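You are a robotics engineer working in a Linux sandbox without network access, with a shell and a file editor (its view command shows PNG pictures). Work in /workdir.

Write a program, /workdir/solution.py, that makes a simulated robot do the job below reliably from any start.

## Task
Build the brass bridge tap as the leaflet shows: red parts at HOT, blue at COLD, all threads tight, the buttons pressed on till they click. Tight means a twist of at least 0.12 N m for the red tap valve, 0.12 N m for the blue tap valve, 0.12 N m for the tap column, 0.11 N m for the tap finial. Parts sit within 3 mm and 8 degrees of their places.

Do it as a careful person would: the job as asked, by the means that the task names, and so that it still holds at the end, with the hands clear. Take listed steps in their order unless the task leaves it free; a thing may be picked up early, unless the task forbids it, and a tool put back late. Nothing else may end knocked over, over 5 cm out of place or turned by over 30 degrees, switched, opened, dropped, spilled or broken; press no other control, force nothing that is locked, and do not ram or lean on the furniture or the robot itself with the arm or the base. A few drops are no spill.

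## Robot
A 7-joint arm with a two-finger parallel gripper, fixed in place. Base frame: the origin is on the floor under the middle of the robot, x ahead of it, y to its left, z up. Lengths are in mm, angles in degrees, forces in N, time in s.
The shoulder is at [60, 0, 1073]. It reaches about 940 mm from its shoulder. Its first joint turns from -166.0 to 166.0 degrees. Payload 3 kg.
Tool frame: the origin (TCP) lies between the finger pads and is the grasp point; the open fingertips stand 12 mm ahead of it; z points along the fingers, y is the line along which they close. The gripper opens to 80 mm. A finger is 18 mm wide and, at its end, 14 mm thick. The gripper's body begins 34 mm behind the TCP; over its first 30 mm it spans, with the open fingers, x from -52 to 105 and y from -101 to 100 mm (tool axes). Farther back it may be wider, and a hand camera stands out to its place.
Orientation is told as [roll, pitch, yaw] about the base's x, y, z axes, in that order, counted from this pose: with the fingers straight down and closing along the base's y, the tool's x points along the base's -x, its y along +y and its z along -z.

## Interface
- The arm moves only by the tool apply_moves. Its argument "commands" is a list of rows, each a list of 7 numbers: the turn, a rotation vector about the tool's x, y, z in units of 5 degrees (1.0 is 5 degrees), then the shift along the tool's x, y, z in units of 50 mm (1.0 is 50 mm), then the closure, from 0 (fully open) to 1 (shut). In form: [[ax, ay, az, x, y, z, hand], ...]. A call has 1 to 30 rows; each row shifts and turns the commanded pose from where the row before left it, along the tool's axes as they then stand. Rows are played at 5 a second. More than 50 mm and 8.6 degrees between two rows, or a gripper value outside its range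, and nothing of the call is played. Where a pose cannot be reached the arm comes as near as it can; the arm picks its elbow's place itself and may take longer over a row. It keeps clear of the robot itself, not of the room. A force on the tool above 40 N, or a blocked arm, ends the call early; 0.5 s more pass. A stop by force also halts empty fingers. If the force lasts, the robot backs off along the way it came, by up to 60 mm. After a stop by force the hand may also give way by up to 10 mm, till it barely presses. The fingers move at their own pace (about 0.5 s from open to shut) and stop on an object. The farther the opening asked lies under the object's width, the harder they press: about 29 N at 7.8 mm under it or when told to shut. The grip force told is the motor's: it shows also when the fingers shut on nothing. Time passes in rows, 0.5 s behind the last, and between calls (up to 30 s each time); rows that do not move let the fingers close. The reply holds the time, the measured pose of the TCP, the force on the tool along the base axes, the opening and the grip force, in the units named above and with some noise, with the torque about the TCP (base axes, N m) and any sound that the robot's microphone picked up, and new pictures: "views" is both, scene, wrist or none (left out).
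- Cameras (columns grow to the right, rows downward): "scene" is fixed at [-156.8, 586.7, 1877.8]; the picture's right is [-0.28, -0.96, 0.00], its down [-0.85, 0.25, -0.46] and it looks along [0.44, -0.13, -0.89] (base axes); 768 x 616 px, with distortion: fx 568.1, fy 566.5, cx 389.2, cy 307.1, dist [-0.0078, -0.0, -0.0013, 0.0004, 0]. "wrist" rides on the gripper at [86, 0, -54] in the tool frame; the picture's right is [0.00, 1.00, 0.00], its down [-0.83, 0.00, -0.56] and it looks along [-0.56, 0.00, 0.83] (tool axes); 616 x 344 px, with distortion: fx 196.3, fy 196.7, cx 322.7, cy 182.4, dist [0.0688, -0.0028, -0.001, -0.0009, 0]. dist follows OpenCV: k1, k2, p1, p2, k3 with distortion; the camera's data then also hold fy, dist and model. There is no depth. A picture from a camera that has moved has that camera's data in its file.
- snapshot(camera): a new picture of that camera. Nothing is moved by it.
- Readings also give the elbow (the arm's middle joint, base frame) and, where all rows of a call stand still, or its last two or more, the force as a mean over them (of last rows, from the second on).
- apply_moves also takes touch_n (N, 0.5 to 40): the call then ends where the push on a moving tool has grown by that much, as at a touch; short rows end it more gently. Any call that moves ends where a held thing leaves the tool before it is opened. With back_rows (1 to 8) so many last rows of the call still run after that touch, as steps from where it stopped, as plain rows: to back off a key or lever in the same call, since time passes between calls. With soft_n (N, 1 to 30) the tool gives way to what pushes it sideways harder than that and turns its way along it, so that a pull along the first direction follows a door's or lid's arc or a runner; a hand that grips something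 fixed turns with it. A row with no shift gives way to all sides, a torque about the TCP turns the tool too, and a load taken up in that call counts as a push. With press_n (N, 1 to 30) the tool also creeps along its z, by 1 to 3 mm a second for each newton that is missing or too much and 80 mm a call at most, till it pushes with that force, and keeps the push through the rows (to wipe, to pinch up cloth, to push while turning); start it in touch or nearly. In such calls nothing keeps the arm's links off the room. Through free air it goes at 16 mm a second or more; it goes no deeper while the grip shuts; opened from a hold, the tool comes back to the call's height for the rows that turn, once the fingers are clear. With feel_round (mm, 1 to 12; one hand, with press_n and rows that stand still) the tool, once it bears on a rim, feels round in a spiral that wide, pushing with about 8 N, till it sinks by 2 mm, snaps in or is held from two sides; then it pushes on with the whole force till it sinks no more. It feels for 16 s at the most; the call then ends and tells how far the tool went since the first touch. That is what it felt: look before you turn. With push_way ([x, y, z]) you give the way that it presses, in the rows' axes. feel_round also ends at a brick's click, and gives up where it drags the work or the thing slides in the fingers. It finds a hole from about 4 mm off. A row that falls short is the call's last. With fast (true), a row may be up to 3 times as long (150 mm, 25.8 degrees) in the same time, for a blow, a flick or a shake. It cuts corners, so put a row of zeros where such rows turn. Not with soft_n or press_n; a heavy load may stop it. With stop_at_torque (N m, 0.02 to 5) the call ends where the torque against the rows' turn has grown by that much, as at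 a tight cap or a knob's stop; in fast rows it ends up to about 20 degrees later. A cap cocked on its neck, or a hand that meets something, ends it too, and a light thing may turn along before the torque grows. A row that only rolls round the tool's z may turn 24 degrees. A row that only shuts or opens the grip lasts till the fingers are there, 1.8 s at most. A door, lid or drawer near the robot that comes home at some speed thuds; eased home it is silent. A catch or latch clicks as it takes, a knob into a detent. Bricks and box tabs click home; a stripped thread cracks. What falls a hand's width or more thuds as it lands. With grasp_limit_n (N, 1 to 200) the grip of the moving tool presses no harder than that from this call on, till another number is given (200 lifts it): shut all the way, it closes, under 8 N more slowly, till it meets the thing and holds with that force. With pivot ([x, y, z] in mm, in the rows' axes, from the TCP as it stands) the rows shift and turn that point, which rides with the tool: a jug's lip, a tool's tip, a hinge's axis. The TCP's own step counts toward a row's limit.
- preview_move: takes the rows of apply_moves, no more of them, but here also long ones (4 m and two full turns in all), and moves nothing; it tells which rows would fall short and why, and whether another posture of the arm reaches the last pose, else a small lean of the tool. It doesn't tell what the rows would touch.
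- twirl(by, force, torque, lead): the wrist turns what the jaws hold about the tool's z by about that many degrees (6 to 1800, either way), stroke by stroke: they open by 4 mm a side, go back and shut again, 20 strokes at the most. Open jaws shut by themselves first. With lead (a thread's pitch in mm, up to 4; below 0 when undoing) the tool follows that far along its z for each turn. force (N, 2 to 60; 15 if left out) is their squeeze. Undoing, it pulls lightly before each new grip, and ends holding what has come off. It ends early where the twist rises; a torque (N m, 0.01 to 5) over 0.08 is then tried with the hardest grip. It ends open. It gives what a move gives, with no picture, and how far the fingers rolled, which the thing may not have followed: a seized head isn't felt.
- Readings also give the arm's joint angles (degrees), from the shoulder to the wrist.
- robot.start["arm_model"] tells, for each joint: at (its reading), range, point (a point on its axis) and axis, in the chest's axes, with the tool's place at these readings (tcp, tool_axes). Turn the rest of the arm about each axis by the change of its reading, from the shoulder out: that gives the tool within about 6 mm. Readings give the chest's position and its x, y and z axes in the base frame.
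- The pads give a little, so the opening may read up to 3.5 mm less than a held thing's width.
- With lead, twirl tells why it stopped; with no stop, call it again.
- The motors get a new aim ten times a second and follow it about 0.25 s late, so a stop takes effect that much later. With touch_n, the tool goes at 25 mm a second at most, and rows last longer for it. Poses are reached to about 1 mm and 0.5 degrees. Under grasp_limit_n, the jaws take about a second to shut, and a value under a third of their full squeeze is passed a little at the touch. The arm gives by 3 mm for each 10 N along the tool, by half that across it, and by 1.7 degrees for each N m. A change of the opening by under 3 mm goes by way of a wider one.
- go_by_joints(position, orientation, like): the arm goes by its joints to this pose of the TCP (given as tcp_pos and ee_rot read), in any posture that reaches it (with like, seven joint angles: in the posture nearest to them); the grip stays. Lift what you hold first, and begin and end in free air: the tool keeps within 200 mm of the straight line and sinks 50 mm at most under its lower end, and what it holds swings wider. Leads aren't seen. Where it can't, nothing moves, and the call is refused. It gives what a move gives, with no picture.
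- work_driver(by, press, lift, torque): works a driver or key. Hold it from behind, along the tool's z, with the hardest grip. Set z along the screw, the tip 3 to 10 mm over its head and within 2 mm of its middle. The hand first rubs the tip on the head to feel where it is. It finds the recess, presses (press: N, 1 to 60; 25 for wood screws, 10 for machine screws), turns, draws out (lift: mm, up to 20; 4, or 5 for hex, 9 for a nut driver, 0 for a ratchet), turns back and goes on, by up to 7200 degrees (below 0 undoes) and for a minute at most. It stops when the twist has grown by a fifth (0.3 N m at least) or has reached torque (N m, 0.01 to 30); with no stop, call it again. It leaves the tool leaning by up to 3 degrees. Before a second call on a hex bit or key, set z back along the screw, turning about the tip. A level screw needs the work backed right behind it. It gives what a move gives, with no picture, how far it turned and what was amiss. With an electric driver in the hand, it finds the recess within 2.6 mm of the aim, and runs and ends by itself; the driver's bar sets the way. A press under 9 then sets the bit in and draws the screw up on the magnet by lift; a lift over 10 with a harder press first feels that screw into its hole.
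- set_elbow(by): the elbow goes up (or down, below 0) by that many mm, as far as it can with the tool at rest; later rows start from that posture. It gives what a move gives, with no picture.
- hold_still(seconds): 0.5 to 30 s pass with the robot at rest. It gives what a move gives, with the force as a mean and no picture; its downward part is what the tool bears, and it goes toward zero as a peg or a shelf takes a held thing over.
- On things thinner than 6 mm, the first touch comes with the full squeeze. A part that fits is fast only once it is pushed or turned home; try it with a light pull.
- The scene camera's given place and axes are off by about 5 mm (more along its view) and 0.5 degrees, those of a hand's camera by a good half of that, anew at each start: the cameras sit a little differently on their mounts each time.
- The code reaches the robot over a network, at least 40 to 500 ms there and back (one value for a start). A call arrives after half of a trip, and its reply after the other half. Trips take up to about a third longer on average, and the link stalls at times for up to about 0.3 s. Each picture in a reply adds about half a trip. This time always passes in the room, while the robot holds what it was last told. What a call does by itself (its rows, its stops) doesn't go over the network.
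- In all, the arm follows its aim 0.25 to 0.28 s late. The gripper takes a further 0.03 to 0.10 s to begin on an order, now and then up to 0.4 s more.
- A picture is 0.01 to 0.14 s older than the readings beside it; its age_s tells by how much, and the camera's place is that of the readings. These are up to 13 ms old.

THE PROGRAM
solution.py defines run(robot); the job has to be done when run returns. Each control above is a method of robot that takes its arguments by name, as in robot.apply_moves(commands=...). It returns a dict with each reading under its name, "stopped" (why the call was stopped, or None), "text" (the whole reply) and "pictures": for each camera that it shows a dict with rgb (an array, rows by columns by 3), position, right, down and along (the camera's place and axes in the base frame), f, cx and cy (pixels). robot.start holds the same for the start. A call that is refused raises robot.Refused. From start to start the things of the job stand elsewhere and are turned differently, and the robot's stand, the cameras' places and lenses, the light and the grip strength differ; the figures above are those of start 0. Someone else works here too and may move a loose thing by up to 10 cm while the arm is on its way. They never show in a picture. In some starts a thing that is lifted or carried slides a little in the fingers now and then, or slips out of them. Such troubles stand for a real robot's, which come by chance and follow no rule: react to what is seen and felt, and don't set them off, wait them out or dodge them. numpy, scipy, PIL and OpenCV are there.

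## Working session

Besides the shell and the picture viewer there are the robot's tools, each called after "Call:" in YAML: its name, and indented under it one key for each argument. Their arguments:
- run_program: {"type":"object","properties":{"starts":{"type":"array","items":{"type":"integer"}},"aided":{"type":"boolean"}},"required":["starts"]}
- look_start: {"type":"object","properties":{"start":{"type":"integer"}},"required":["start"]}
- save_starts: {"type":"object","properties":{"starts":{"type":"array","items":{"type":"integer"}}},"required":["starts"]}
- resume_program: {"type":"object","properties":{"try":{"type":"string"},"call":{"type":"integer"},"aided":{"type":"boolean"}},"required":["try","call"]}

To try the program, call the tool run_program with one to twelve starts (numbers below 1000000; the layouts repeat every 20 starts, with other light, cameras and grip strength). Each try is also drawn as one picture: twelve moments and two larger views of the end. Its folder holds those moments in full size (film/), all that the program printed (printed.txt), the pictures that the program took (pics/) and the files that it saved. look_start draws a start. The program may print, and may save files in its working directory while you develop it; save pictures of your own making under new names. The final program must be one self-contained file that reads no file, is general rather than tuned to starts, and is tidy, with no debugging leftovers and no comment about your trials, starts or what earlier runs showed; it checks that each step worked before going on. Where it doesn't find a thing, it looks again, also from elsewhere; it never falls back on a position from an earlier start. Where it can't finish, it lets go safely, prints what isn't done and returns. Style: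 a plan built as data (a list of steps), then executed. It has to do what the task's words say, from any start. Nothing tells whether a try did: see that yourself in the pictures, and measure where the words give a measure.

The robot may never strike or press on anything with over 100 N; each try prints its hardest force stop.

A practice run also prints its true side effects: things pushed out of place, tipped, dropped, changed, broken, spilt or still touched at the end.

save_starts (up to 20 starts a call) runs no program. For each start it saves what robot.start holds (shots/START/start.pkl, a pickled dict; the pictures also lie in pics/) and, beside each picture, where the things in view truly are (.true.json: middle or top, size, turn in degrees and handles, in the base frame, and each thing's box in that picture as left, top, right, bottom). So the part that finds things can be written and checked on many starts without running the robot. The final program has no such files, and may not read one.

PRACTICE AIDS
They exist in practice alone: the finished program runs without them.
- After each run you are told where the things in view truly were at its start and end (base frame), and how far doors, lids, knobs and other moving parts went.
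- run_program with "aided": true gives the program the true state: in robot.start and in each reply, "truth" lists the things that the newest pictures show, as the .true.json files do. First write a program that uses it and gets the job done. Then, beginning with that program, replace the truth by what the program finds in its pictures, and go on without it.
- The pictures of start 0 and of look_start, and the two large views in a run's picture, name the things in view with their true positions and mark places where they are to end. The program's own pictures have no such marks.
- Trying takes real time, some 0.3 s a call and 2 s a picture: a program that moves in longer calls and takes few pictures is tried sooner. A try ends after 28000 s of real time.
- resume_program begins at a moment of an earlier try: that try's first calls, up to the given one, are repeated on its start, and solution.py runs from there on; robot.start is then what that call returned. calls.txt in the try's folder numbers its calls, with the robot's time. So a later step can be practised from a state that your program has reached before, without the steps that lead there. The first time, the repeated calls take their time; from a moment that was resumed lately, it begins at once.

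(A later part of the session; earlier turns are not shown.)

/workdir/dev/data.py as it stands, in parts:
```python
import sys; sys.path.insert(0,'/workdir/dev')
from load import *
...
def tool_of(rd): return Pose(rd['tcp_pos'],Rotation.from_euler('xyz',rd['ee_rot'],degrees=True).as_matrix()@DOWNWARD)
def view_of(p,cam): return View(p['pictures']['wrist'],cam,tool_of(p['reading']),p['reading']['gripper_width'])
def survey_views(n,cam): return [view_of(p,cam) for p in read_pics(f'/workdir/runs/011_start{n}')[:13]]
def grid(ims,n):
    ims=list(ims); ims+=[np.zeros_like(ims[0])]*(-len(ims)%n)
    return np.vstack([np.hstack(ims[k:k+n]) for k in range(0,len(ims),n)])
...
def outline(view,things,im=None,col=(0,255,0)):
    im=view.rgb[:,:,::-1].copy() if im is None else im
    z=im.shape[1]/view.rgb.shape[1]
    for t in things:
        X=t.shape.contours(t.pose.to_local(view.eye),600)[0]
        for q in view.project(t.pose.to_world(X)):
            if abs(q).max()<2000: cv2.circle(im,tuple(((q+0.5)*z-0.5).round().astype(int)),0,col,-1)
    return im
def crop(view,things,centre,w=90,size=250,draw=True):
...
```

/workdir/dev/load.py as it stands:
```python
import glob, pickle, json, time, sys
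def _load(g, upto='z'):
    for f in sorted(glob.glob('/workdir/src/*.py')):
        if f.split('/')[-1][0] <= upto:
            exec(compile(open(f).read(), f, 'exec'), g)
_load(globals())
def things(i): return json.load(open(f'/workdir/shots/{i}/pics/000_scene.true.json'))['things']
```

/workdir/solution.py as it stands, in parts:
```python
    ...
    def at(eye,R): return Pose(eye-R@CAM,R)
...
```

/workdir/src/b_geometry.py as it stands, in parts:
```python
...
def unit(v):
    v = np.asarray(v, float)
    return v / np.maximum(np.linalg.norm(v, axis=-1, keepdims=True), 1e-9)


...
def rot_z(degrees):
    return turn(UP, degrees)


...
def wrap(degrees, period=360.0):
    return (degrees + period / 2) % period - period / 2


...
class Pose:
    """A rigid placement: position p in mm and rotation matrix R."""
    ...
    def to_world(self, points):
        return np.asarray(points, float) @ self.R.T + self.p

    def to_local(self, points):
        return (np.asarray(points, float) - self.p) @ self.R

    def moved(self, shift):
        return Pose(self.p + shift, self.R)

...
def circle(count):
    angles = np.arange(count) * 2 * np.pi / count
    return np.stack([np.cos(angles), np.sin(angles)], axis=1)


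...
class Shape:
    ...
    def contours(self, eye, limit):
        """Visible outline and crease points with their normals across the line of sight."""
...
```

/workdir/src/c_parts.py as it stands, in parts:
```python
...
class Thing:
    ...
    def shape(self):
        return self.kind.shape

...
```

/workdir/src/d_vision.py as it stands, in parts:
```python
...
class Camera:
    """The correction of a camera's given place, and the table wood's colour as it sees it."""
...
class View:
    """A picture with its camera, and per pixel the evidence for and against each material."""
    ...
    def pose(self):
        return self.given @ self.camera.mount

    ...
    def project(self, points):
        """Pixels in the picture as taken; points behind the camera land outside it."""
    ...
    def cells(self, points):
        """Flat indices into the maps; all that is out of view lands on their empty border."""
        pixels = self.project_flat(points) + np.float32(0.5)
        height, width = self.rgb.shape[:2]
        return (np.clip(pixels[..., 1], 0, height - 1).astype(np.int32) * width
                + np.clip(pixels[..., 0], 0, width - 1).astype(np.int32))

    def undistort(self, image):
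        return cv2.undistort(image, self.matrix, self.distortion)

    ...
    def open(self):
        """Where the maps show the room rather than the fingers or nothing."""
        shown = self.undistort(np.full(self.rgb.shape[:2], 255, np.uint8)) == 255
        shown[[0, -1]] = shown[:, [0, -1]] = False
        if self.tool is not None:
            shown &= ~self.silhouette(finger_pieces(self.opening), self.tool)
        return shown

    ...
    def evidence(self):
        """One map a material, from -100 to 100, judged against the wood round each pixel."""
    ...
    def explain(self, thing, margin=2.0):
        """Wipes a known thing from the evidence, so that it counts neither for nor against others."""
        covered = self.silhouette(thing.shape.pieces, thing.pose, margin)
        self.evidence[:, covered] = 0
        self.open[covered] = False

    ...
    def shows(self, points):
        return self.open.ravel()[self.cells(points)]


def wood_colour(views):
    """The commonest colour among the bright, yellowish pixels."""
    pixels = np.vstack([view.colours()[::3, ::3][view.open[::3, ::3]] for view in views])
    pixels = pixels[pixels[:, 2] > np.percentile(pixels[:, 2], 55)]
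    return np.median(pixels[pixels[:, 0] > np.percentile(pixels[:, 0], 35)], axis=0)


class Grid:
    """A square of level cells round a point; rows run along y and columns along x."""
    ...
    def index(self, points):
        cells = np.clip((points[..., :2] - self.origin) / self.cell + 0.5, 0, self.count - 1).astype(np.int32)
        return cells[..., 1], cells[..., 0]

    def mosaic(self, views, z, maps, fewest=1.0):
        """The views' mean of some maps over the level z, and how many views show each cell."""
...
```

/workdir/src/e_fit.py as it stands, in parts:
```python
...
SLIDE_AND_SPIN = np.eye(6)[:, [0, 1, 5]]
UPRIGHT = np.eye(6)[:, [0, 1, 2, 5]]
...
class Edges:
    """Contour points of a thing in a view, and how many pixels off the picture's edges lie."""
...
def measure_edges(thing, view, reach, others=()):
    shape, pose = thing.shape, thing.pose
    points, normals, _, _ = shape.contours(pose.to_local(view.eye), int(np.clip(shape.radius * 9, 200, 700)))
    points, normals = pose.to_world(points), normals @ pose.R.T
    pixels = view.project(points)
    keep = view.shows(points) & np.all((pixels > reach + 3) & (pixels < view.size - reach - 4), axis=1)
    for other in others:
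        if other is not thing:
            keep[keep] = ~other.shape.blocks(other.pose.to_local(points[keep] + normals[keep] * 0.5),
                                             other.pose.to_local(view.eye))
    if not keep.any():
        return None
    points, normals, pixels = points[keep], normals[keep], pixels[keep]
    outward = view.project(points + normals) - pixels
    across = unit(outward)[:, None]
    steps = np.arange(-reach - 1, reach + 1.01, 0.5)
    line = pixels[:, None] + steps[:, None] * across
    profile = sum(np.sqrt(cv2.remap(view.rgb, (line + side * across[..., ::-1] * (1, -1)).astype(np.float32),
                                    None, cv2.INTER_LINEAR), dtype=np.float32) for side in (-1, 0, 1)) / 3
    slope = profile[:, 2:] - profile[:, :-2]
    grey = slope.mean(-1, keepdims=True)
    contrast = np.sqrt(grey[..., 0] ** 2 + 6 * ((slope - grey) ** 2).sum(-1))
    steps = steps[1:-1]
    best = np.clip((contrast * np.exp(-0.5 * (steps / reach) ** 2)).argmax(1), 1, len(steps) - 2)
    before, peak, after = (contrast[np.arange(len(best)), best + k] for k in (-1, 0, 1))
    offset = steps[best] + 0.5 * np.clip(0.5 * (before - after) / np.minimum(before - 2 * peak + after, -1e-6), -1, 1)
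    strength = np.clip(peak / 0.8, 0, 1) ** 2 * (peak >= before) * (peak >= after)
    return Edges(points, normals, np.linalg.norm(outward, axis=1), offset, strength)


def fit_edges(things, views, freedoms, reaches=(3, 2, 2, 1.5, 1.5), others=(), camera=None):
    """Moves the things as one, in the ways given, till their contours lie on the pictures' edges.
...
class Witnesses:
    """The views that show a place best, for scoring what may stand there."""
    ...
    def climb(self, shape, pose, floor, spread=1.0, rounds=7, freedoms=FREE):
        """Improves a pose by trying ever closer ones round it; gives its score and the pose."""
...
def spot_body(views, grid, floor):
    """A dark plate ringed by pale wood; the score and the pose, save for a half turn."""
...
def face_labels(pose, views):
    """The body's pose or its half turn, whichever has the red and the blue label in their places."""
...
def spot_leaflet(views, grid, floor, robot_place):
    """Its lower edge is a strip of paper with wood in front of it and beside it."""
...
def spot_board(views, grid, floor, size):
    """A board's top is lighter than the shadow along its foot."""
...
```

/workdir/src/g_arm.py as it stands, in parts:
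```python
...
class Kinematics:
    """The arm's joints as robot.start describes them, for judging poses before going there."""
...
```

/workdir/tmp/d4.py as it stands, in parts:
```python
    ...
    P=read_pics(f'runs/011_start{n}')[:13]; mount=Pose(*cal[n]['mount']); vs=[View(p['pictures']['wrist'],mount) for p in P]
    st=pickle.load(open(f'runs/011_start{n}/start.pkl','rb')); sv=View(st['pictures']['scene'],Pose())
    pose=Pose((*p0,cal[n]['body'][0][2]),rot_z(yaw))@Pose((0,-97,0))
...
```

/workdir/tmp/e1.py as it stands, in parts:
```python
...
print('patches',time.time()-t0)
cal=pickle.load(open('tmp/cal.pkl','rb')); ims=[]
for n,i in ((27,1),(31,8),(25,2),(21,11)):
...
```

View /workdir/tmp/a.png

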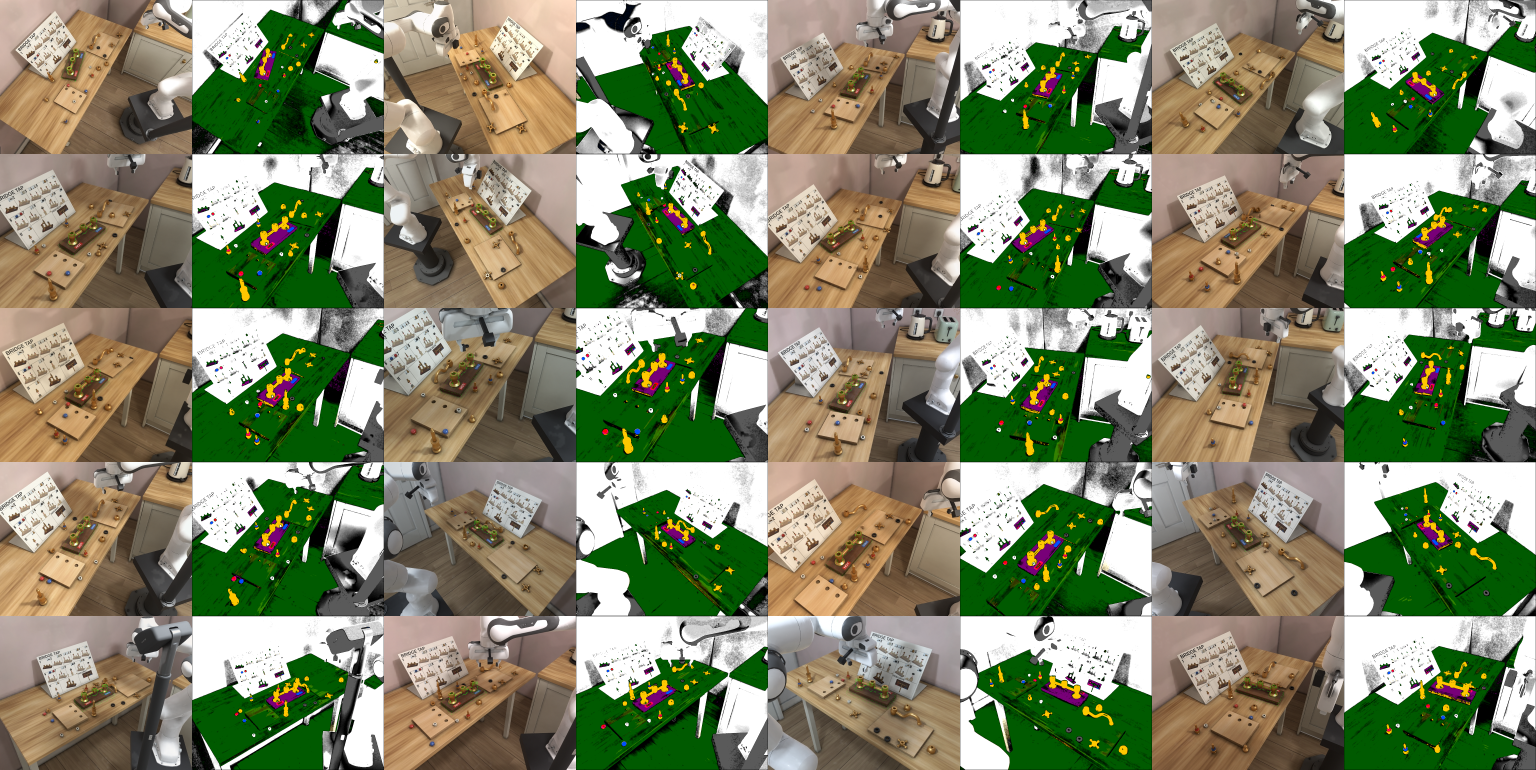

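```bash
cd /workdir; cat > tmp/f2.py <<'E'
import sys; sys.path.insert(0,'/workdir/dev')
from data import *
cal=pickle.load(open('tmp/cal.pkl','rb')); out={}
ims=[]
for n in cal:
    s=pickle.load(open(f'runs/011_start{n}/start.pkl','rb')); k=Kinematics(s)
    t0=time.time()
    v=View(s['pictures']['scene'],Camera())
    sc,p=spot_body([v],Grid(k.shoulder,900,5.0),900.)
    cam=Camera(); vs=survey_views(n,cam); cam.wood=wood_colour(vs)
    sc,p=spot_body(vs[:9],Grid(p.p,260,4.0),900.)
    p=face_labels(p,vs[:9])
    tb=Pose(*cal[n]['body']); err=lambda p:((p.p-tb.p).round(1),round(wrap(p.yaw-tb.yaw),1))
    e0=err(p)
    w=Witnesses(vs,p.at(60),most=7)
    s1,p=w.climb(BODY.shape,p,-1e3,spread=1.6,rounds=9,freedoms=UPRIGHT); e1=err(p)
    b=Thing(BODY,p)
    m=fit_edges([b],vs,UPRIGHT,(5,4,3))
    m=fit_edges([b],vs,UPRIGHT,(4,3,3,2,2,1.5,1.5),camera=cam)
    print(n,round(sc,2),e0,e1,err(b.pose),round(m,2),(cam.mount.p-cal[n]['mount'][0]).round(1),round(b.pose.p[2],1),round(time.time()-t0,1))
    floor=b.pose.p[2]
    for v in vs: v.explain(b)
    t0=time.time()
    sc,lp=spot_leaflet(vs[:9],Grid(b.pose.p,520,4.0),floor,k.shoulder); L=Thing(LEAFLET,lp)
    m=fit_edges([L],vs,SLIDE_AND_SPIN,(6,4,3,2),others=[b])
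    print('   leaflet',round(sc,2),lp.p.round(),round(lp.yaw),L.pose.p.round(),round(L.pose.yaw),round(m,2),round(time.time()-t0,1))
    for v in vs: v.explain(L,6)
    F=[L]
    for kind,size in ((BOARD,BOARD_SIZE),(BLOCK,BLOCK_SIZE)):
        t0=time.time()
        sc,bp=spot_board(vs[:9],Grid(b.pose.p,650,3.0),floor,size); T=Thing(kind,bp)
        m=fit_edges([T],vs,SLIDE_AND_SPIN,(4,3,2),others=[b,L])
        print('  ',kind.name,round(sc,2),bp.p.round(),round(bp.yaw),T.pose.p.round(),round(T.pose.yaw),round(m,2),round(time.time()-t0,1)); F.append(T)
    g=Grid(b.pose.p,650,3.0)
    im,_=g.mosaic(vs[:9],floor+12,lambda v:list(np.moveaxis(v.undistort(v.rgb),2,0)))
    im=np.ascontiguousarray(np.moveaxis(im,0,2)[:,:,::-1].astype('u1'))
    for t in F+[b]:
        X=t.pose.to_world(t.shape.hull); r,c=g.index(X)
        cv2.polylines(im,[cv2.convexHull(np.stack([c,r],1))],True,(0,255,0),1)
    ims.append(im[::-1])
    out[n]=dict(mount=(cam.mount.p,cam.mount.R),things=[(t.kind.name,t.pose.p,t.pose.R) for t in [b]+F])
cv2.imwrite('tmp/a.png',grid(ims,4)); pickle.dump(out,open('tmp/cal2.pkl','wb'))
E
python tmp/f2.py
```

```text
20 0.28 (array([-3.8, -5.4, -4.3]), np.float64(-2.0)) (array([-0.7,  1.3, -3.5]), np.float64(1.0)) (array([ 0. , -0. , -0.2]), np.float64(0.0)) 0.49 [-0.  -0.4  0.1] 904.1 3.6
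   leaflet 0.86 [578. 667. 904.] -45 [579. 669. 904.] -45 0.5 0.8
   parts board 0.43 [621. 304. 904.] 135 [622. 305. 904.] 135 0.44 1.4
   parts block 0.39 [219. 676. 904.] 138 [220. 676. 904.] 135 0.65 2.6
21 0.22 (array([ 0.3, -1.2, -4.7]), np.float64(-0.0)) (array([ 3.2, -0.6,  0.2]), np.float64(0.8)) (array([ 0.2, -0. ,  0.7]), np.float64(0.0)) 0.36 [ 0.   0.5 -0.4] 905.4 3.1
   leaflet 0.91 [286. 709. 905.] -45 [289. 710. 905.] -45 0.36 0.7
   parts board 0.43 [412. 303. 905.] 135 [411. 304. 905.] 135 0.33 1.3
   parts block 0.41 [ 25. 660. 905.] 138 [ 25. 661. 905.] 135 0.58 1.9
23 0.26 (array([ 0.7,  1.8, -4.7]), np.float64(-1.7)) (array([ 2.2,  0. , -2.6]), np.float64(0.6)) (array([-0. , -0. ,  0.6]), np.float64(-0.1)) 0.31 [ 0.1  0.4 -0.4] 905.2 2.7
   leaflet 0.87 [779.  40. 905.] -86 [781.  42. 905.] -88 0.51 0.7
   parts board 0.56 [ 553. -225.  905.] 90 [ 554. -224.  905.] 90 0.36 1.2
   parts block 0.42 [550. 321. 905.] 90 [550. 320. 905.] 90 0.5 1.9
24 0.25 (array([ 1.2, -0.6, -2.8]), np.float64(-1.7)) (array([ 2.1, -1.7, -7.1]), np.float64(-0.9)) (array([ 2.2, -1. , -5. ]), np.float64(-0.8)) 0.22 [ 0.9 -1.4 -4.7] 897.8 2.6
   leaflet 0.81 [484. 689. 898.] -44 [485. 690. 898.] -45 0.39 0.7
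   parts board 0.15 [685. 153. 898.] 45 [684. 154. 898.] 45 0.06 1.2
   parts block 0.19 [496. 288. 898.] 50 [498. 288. 898.] 51 0.14 2.2
25 0.26 (array([-2. ,  1.5, -4.2]), np.float64(-1.0)) (array([-1.3,  2.1, -0.6]), np.float64(1.7)) (array([-0.1,  0.3, -0.4]), np.float64(0.1)) 0.49 [ 0.4 -0.1  0.3] 903.8 3.0
   leaflet 0.86 [592. 313. 904.] -43 [594. 312. 904.] -43 0.47 0.7
   parts board 0.5 [729. -84. 904.] 135 [729. -85. 904.] 135 0.55 1.2
   parts block 0.34 [342. 300. 904.] 138 [340. 297. 904.] 135 0.59 2.3
26 0.26 (array([-0.2, -4.6, -5.1]), np.float64(-0.8)) (array([  1.5,  -0.3, -10.4]), np.float64(-0.5)) (array([ 0.4,  0.2, -4. ]), np.float64(-0.3)) 0.25 [ 1.2 -0.6 -0.7] 901.1 3.3
   leaflet 0.82 [449. 716. 901.] -46 [450. 716. 901.] -45 0.31 0.8
   parts board 0.27 [540. 288. 901.] 138 [541. 288. 901.] 137 0.25 1.5
   parts block 0.25 [162. 687. 901.] 132 [162. 687. 901.] 134 0.24 2.5
27 0.25 (array([ 0.4,  1.8, -0.7]), np.float64(-0.7)) (array([ 2.3, -1.2, -8.3]), np.float64(0.6)) (array([ 1.1, -0.4, -4.6]), np.float64(-0.1)) 0.3 [ 0.5 -0.2 -3.1] 896.0 3.5
   leaflet 0.77 [767. 125. 896.] -88 [766. 125. 896.] -88 0.29 0.9
   parts board 0.26 [ 533. -200.  896.] 0 [ 532. -199.  896.] 0 0.13 1.4
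   parts block 0.21 [566. 382. 896.] 88 [565. 382. 896.] 89 0.28 2.4
28 0.26 (array([-3.4,  0.4, -5.3]), np.float64(0.0)) (array([ 1.9, -0.6, -5.2]), np.float64(-0.2)) (array([ 0.2, -0.1, -0.1]), np.float64(-0.0)) 0.31 [0.1 0.1 0. ] 905.2 3.4
   leaflet 0.91 [807. 311. 905.] -92 [809. 310. 905.] -93 0.45 0.8
   parts board 0.41 [670. -25. 905.] 85 [670. -27. 905.] 85 0.32 1.6
   parts block 0.37 [583. 500. 905.] 92 [583. 498. 905.] 92 0.47 2.2
30 0.26 (array([-0.7, -1.6, -4.5]), np.float64(2.8)) (array([ 1.1,  1. , -4.8]), np.float64(0.9)) (array([ 0. ,  0. , -0.1]), np.float64(0.0)) 0.39 [-0.   0.2  0.1] 904.4 3.6
   leaflet 0.88 [478. 609. 904.] -48 [477. 613. 904.] -49 0.45 0.9
   parts board 0.41 [497. 385. 904.] 135 [497. 386. 904.] 135 0.35 1.7
   parts block 0.39 [ 56. 721. 904.] 132 [ 56. 721. 904.] 135 0.57 2.2
31 0.28 (array([-0.5, -0.3, -4.7]), np.float64(1.1)) (array([ 0.3,  0.4, -3.6]), np.float64(0.6)) (array([-0., -0.,  0.]), np.float64(0.0)) 0.48 [ 0.2  0.  -0.1] 904.7 4.0
   leaflet 0.88 [ 779. -449.  905.] -136 [ 781. -450.  905.] -137 0.58 1.1
   parts board 0.43 [ 420. -527.  905.] 42 [ 419. -528.  905.] 43 0.47 1.7
   parts block 0.33 [ 792. -125.  905.] 48 [ 792. -126.  905.] 45 0.62 2.6
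```

```bash
cd /workdir; cat > tmp/f3.py <<'E'
import sys; sys.path.insert(0,'/workdir/dev')
from data import *
cal=pickle.load(open('tmp/cal.pkl','rb')); out={}
ims=[]
for n in cal:
    s=pickle.load(open(f'runs/011_start{n}/start.pkl','rb')); k=Kinematics(s)
    t0=time.time()
    tb=Pose(*cal[n]['body']); err=lambda p:(*(p.p-tb.p).round(1),round(wrap(p.yaw-tb.yaw),1))
    cam=Camera(); vs=survey_views(n,cam); cam.wood=wood_colour(vs)
    sc,p=spot_body(vs[:9],Grid(tb.p+(11,-7,0),260,4.0),900.)
    p=face_labels(p,vs[:9]); p.p[2]=903.7
    b=Thing(BODY,p)
    m=fit_edges([b],vs[:9],SLIDE_AND_SPIN,(5,4,3,3))
    m=fit_edges([b],vs[:9],SLIDE_AND_SPIN,(4,3,3),camera=cam)
    m=fit_edges([b],vs,SLIDE_AND_SPIN,(6,5,4,3,3,2,2,1.5,1.5),camera=cam)
    print(n,np.array(err(b.pose)),round(m,2),cam.mount.p.round(1),Rotation.from_matrix(cam.mount.R).as_rotvec(degrees=True).round(2),round(time.time()-t0,1))
    floor=b.pose.p[2]
    for i in (9,10,2): ims.append(crop(vs[i],[b],b.pose.at(50),300,380)[60:320])
    for v in vs: v.explain(b)
    t0=time.time()
    sc,lp=spot_leaflet(vs[:9],Grid(b.pose.p,520,4.0),floor,k.shoulder); L=Thing(LEAFLET,lp)
    m=fit_edges([L],vs,SLIDE_AND_SPIN,(6,4,3,2),others=[b])
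    print('   leaflet',round(sc,2),L.pose.p.round(),round(L.pose.yaw),round(m,2),end='')
    for v in vs: v.explain(L,6)
    F=[L]
    for kind,size in ((BOARD,BOARD_SIZE),(BLOCK,BLOCK_SIZE)):
        t0=time.time()
        sc,bp=spot_board(vs[:9],Grid(b.pose.p,650,3.0),floor,size); T=Thing(kind,bp)
        m=fit_edges([T],vs,SLIDE_AND_SPIN,(4,3,2),others=[b,L])
        print('  ',kind.name,round(sc,2),T.pose.p.round(),round(T.pose.yaw),round(m,2),end=''); F.append(T)
    print()
    out[n]=dict(mount=(cam.mount.p,cam.mount.R),things=[(t.kind.name,t.pose.p,t.pose.R) for t in [b]+F])
cv2.imwrite('tmp/a.png',grid(ims[9:21],4)); pickle.dump(out,open('tmp/cal2.pkl','wb'))
E
python tmp/f3.py
```

```text
20 [ 0.1  0.  -0.6 -0. ] 0.49 [-0.7  1.6 -2. ] [0.14 0.33 0.29] 2.3
   leaflet 0.86 [579. 669. 904.] -45 0.49   parts board 0.43 [622. 305. 904.] 135 0.44   parts block 0.39 [220. 676. 904.] 135 0.62
21 [ 0.  0. -1. -0.] 0.38 [ 2.6 -1.4 -0.5] [ 0.23 -0.21  0.27] 2.0
   leaflet 0.9 [289. 711. 904.] -45 0.35   parts board 0.44 [411. 305. 904.] 135 0.37   parts block 0.4 [ 24. 661. 904.] 135 0.58
23 [ 0. -0. -1.  0.] 0.32 [-1.1  0.   1.7] [-0.19  0.24 -0.21] 2.0
   leaflet 0.87 [782.  42. 904.] -88 0.53   parts board 0.56 [ 554. -224.  904.] 90 0.37   parts block 0.41 [550. 320. 904.] 90 0.52
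24 [-0.1 -0.1  0.9 -0.1] 0.5 [-1.4  1.1  6.6] [-0.35 -0.08  0.01] 2.7
   leaflet 0.84 [478. 687. 904.] -46 0.51   parts board 0.38 [541. 290. 904.] 141 0.44   parts block 0.36 [162. 685. 904.] 135 0.7
25 [-0.   0.  -0.5  0. ] 0.52 [-3.   0.6 -0. ] [ 0.1  -0.13  0.16] 2.6
   leaflet 0.87 [594. 312. 904.] -43 0.48   parts board 0.5 [729. -85. 904.] 135 0.55   parts block 0.34 [340. 297. 904.] 135 0.62
26 [ 1.  -0.8 -1.4 -0.2] 0.3 [2.1 0.3 0.4] [-0.11  0.09  0.02] 2.9
   leaflet 0.88 [448. 714. 904.] -45 0.4   parts board 0.42 [541. 288. 904.] 137 0.38   parts block 0.33 [162. 687. 904.] 135 0.36
27 [0.2 0.3 3.  0.2] 0.56 [2.9 3.2 1.8] [-0.14  0.33  0.12] 2.3
   leaflet 0.89 [764. 125. 904.] -88 0.5   parts board 0.6 [ 555. -175.  904.] 90 0.57   parts block 0.42 [564. 382. 904.] 89 0.76
28 [ 0.1  0.  -1.6  0. ] 0.32 [ 1.3  0.3 -1.4] [0.31 0.1  0.01] 2.7
   leaflet 0.91 [810. 311. 904.] -93 0.45   parts board 0.41 [670. -27. 904.] 85 0.3   parts block 0.37 [583. 499. 904.] 92 0.47
30 [-0.  -0.  -0.8 -0. ] 0.39 [ 0.1 -1.8 -1.8] [-0.04 -0.09  0.04] 2.4
   leaflet 0.88 [477. 613. 904.] -49 0.46   parts board 0.4 [497. 386. 904.] 135 0.34   parts block 0.38 [ 56. 721. 904.] 135 0.55
31 [ 0.   0.  -1.   0.1] 0.49 [1.  0.8 4.7] [-0.02  0.02 -0.  ] 2.2
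   leaflet 0.88 [ 781. -449.  904.] -137 0.58   parts board 0.44 [ 419. -527.  904.] 43 0.47   parts block 0.34 [ 792. -126.  904.] 45 0.67
```

View /workdir/tmp/a.png

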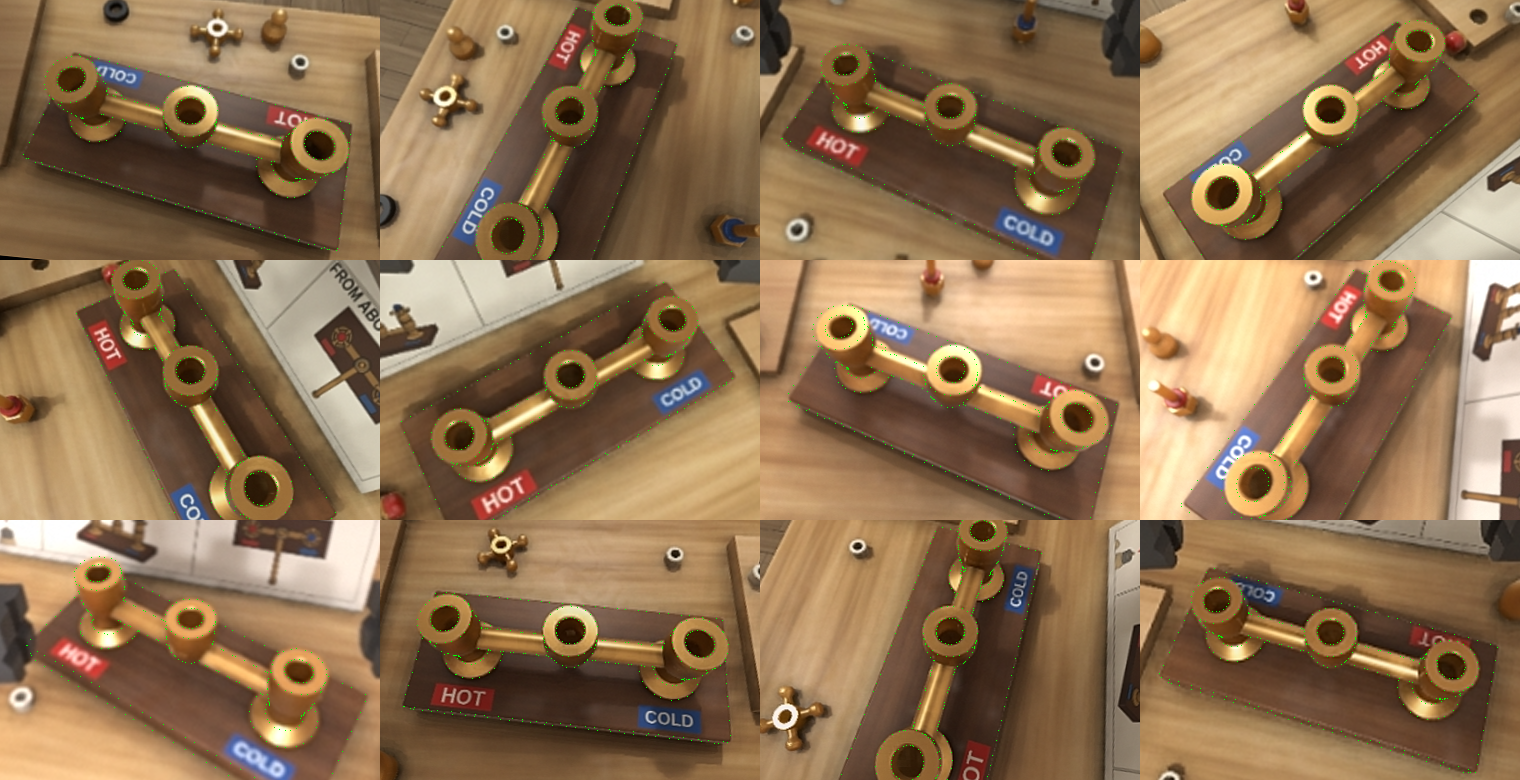

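```bash
cd /workdir; python - <<'E'
import re
s=open('src/e_fit.py').read()
s=s.replace("""    points, normals, _, _ = shape.contours(pose.to_local(view.eye), int(np.clip(shape.radius * 9, 200, 700)))
""","""    points, normals, materials, outline = shape.contours(pose.to_local(view.eye),
                                                         int(np.clip(shape.radius * 9, 200, 700)))
""")
s=s.replace("""    points, normals, pixels = points[keep], normals[keep], pixels[keep]
    outward = view.project(points + normals) - pixels
    across = unit(outward)[:, None]
    steps = np.arange(-reach - 1, reach + 1.01, 0.5)
""","""    points, normals, pixels = points[keep], normals[keep], pixels[keep]
    outward = view.project(points + normals) - pixels
    across, scale = unit(outward)[:, None], np.linalg.norm(outward, axis=1)
    steps = np.arange(-reach - 1, reach + 1.01, 0.5)
""")
s=s.replace("""    steps = steps[1:-1]
    best = np.clip((contrast * np.exp(-0.5 * (steps / reach) ** 2)).argmax(1), 1, len(steps) - 2)
""","""    steps = steps[1:-1]
    inner, outer = (view.evidence.ravel()[
        view.cells(points[:, None] + normals[:, None] * ((steps + side) / scale[:, None])[..., None])
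        + materials[keep, None] * view.open.size].astype(float) for side in (-2, 2))
    fitting = np.exp(outline[keep, None] * (inner - outer) / 200)
    best = np.clip((contrast * fitting * np.exp(-0.5 * (steps / reach) ** 2)).argmax(1), 1, len(steps) - 2)
""")
s=s.replace("Edges(points, normals, np.linalg.norm(outward, axis=1), offset, strength)","Edges(points, normals, scale, offset, strength)")
open('src/e_fit.py','w').write(s)
E
cat > tmp/f4.py <<'E'
import sys; sys.path.insert(0,'/workdir/dev')
from data import *
cal=pickle.load(open('tmp/cal2.pkl','rb'))
rng=np.random.default_rng(1)
for n in (21,23,26,28,24):
    tb=Pose(*cal[n]['things'][0][1:]); err=lambda p:(*(p.p-tb.p).round(1),round(wrap(p.yaw-tb.yaw),1))
    cam=Camera(); vs=survey_views(n,cam); cam.wood=wood_colour(vs)
    for trial in range(3):
        t0=time.time()
        cam.mount=Pose()
        b=Thing(BODY,tb.moved((*rng.normal(0,4,2),0))@Pose(R=rot_z(rng.normal(0,2))))
        m=fit_edges([b],vs[:9],SLIDE_AND_SPIN,(5,4,3,3))
        m=fit_edges([b],vs[:9],SLIDE_AND_SPIN,(4,3,3),camera=cam)
        m=fit_edges([b],vs,SLIDE_AND_SPIN,(6,5,4,3,3,2,2,1.5,1.5),camera=cam)
        print(n,np.array(err(b.pose)),round(m,2),cam.mount.p.round(1),Rotation.from_matrix(cam.mount.R).as_rotvec(degrees=True).round(2),round(time.time()-t0,1))
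    m=fit_edges([b],vs,SLIDE_AND_SPIN,(3,)*10+(2,2,1.5,1.5),camera=cam)
    print('   more',np.array(err(b.pose)),round(m,2),cam.mount.p.round(1),Rotation.from_matrix(cam.mount.R).as_rotvec(degrees=True).round(2))
    m=fit_edges([b],vs,UPRIGHT,(3,)*10+(2,2,1.5,1.5),camera=cam)
    print('   z   ',np.array(err(b.pose)),round(m,2),cam.mount.p.round(1),Rotation.from_matrix(cam.mount.R).as_rotvec(degrees=True).round(2))
E
python tmp/f4.py
```

```text
21 [0. 0. 0. 0.] 0.36 [ 2.6 -1.4 -0.6] [ 0.23 -0.22  0.27] 3.1
21 [0. 0. 0. 0.] 0.36 [ 2.6 -1.5 -0.6] [ 0.22 -0.22  0.27] 2.3
21 [0. 0. 0. 0.] 0.36 [ 2.6 -1.4 -0.6] [ 0.23 -0.22  0.27] 2.3
   more [0. 0. 0. 0.] 0.36 [ 2.6 -1.4 -0.6] [ 0.23 -0.22  0.27]
   z    [ 0.  -0.   0.8  0. ] 0.36 [ 2.6 -0.9 -1.2] [ 0.27 -0.22  0.27]
23 [ 0. -0.  0.  0.] 0.3 [-1.2 -0.   1.7] [-0.21  0.26 -0.21] 3.1
23 [ 0. -0.  0.  0.] 0.3 [-1.2 -0.   1.7] [-0.2   0.25 -0.21] 2.1
23 [-0. -0.  0.  0.] 0.3 [-1.2 -0.1  1.7] [-0.21  0.26 -0.2 ] 2.1
   more [-0. -0.  0.  0.] 0.31 [-1.2 -0.2  1.7] [-0.23  0.27 -0.21]
   z    [-0.  -0.   1.3  0. ] 0.31 [-1.1  0.9  0.6] [-0.11  0.25 -0.2 ]
26 [-1.1  0.9  0.   0.2] 0.39 [ 3.   1.4 -0.1] [ 0.06  0.19 -0.06] 3.0
26 [-1.   1.   0.   0.2] 0.38 [ 3.1  1.2 -0.1] [ 0.05  0.17 -0.04] 2.5
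26 [-9.6 -6.9  0.   0.2] 0.12 [0.5 0.5 0.2] [ 0.   -0.05 -0.04] 2.5
   more [-9.3 -6.2  0.   0.2] 0.13 [0.8 2.1 0.2] [ 0.14 -0.06 -0.  ]
   z    [-9.1 -5.9 -0.6  0.2] 0.13 [1.  2.1 0.6] [ 0.13 -0.07  0.  ]
28 [ 0. -0.  0.  0.] 0.3 [ 1.2  0.3 -1.4] [0.31 0.11 0.02] 2.4
28 [ 0.9 -0.3  0.  -0.3] 0.25 [ 0.5  0.6 -1.3] [0.31 0.14 0.07] 2.0
28 [ 0.2 -0.1  0.   0.1] 0.29 [ 1.2  0.6 -1.4] [0.35 0.11 0.04] 2.1
   more [-0. -0.  0.  0.] 0.31 [ 1.2  0.3 -1.4] [0.31 0.11 0.02]
   z    [-0.  -0.   1.4 -0. ] 0.31 [ 1.2  1.2 -2.6] [0.38 0.1  0.03]
24 [-0.3 -0.3  0.   0.2] 0.37 [-2.5  0.4  4.9] [-0.45  0.25 -0.04] 3.0
24 [-0. -0.  0.  0.] 0.47 [-1.5  1.1  6.5] [-0.34 -0.06  0.02] 2.4
24 [-0. -0.  0.  0.] 0.47 [-1.5  1.2  6.6] [-0.34 -0.07  0.02] 2.5
   more [ 0. -0.  0. -0.] 0.47 [-1.3  1.2  6.7] [-0.32 -0.11  0.03]
   z    [ 0.  -0.   0.8 -0. ] 0.46 [-1.3  1.8  6. ] [-0.27 -0.12  0.04]
```

```bash
cd /workdir; cat > tmp/f5.py <<'E'
import sys; sys.path.insert(0,'/workdir/dev')
from data import *
cal=pickle.load(open('tmp/cal2.pkl','rb')); ims=[]
def top(vs,pose,z,L,W,cell):
    xs,ys=np.meshgrid(np.arange(-L/2,L/2+.01,cell),np.arange(W/2,-W/2-.01,-cell))
    X=pose.to_world(np.dstack([xs,ys,xs*0+z])); acc=[]
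    for v in vs:
        im=cv2.remap(v.rgb,v.project(X).astype('f4'),None,cv2.INTER_CUBIC).astype('f4'); im[~v.shows(X)]=np.nan; acc.append(im)
    im=np.nan_to_num(np.nanmedian(acc,0))[:,:,::-1].astype('u1').copy()
    for x in range(-int(L/2)//10*10,int(L/2),10):
        for y in range(-int(W/2)//10*10,int(W/2),10):
            cv2.circle(im,(round((x+L/2)/cell),round((W/2-y)/cell)),1 if x%50 or y%50 else 2,(0,255,0),-1)
    return im
import warnings; warnings.simplefilter('ignore')
for n in (27,24):
    cam=Camera(Pose(*cal[n]['mount'])); vs=survey_views(n,cam); T=[Pose(*t[1:]) for t in cal[n]['things']]
    ims.append(np.hstack([top(vs[9:],T[0],24,300,240,.5),top(vs,T[2],12,280,240,.5),top(vs,T[3],18,180,240,.5)]))
cv2.imwrite('tmp/a.png',np.vstack(ims))
E
python tmp/f5.py
```

```text
(no output)
```

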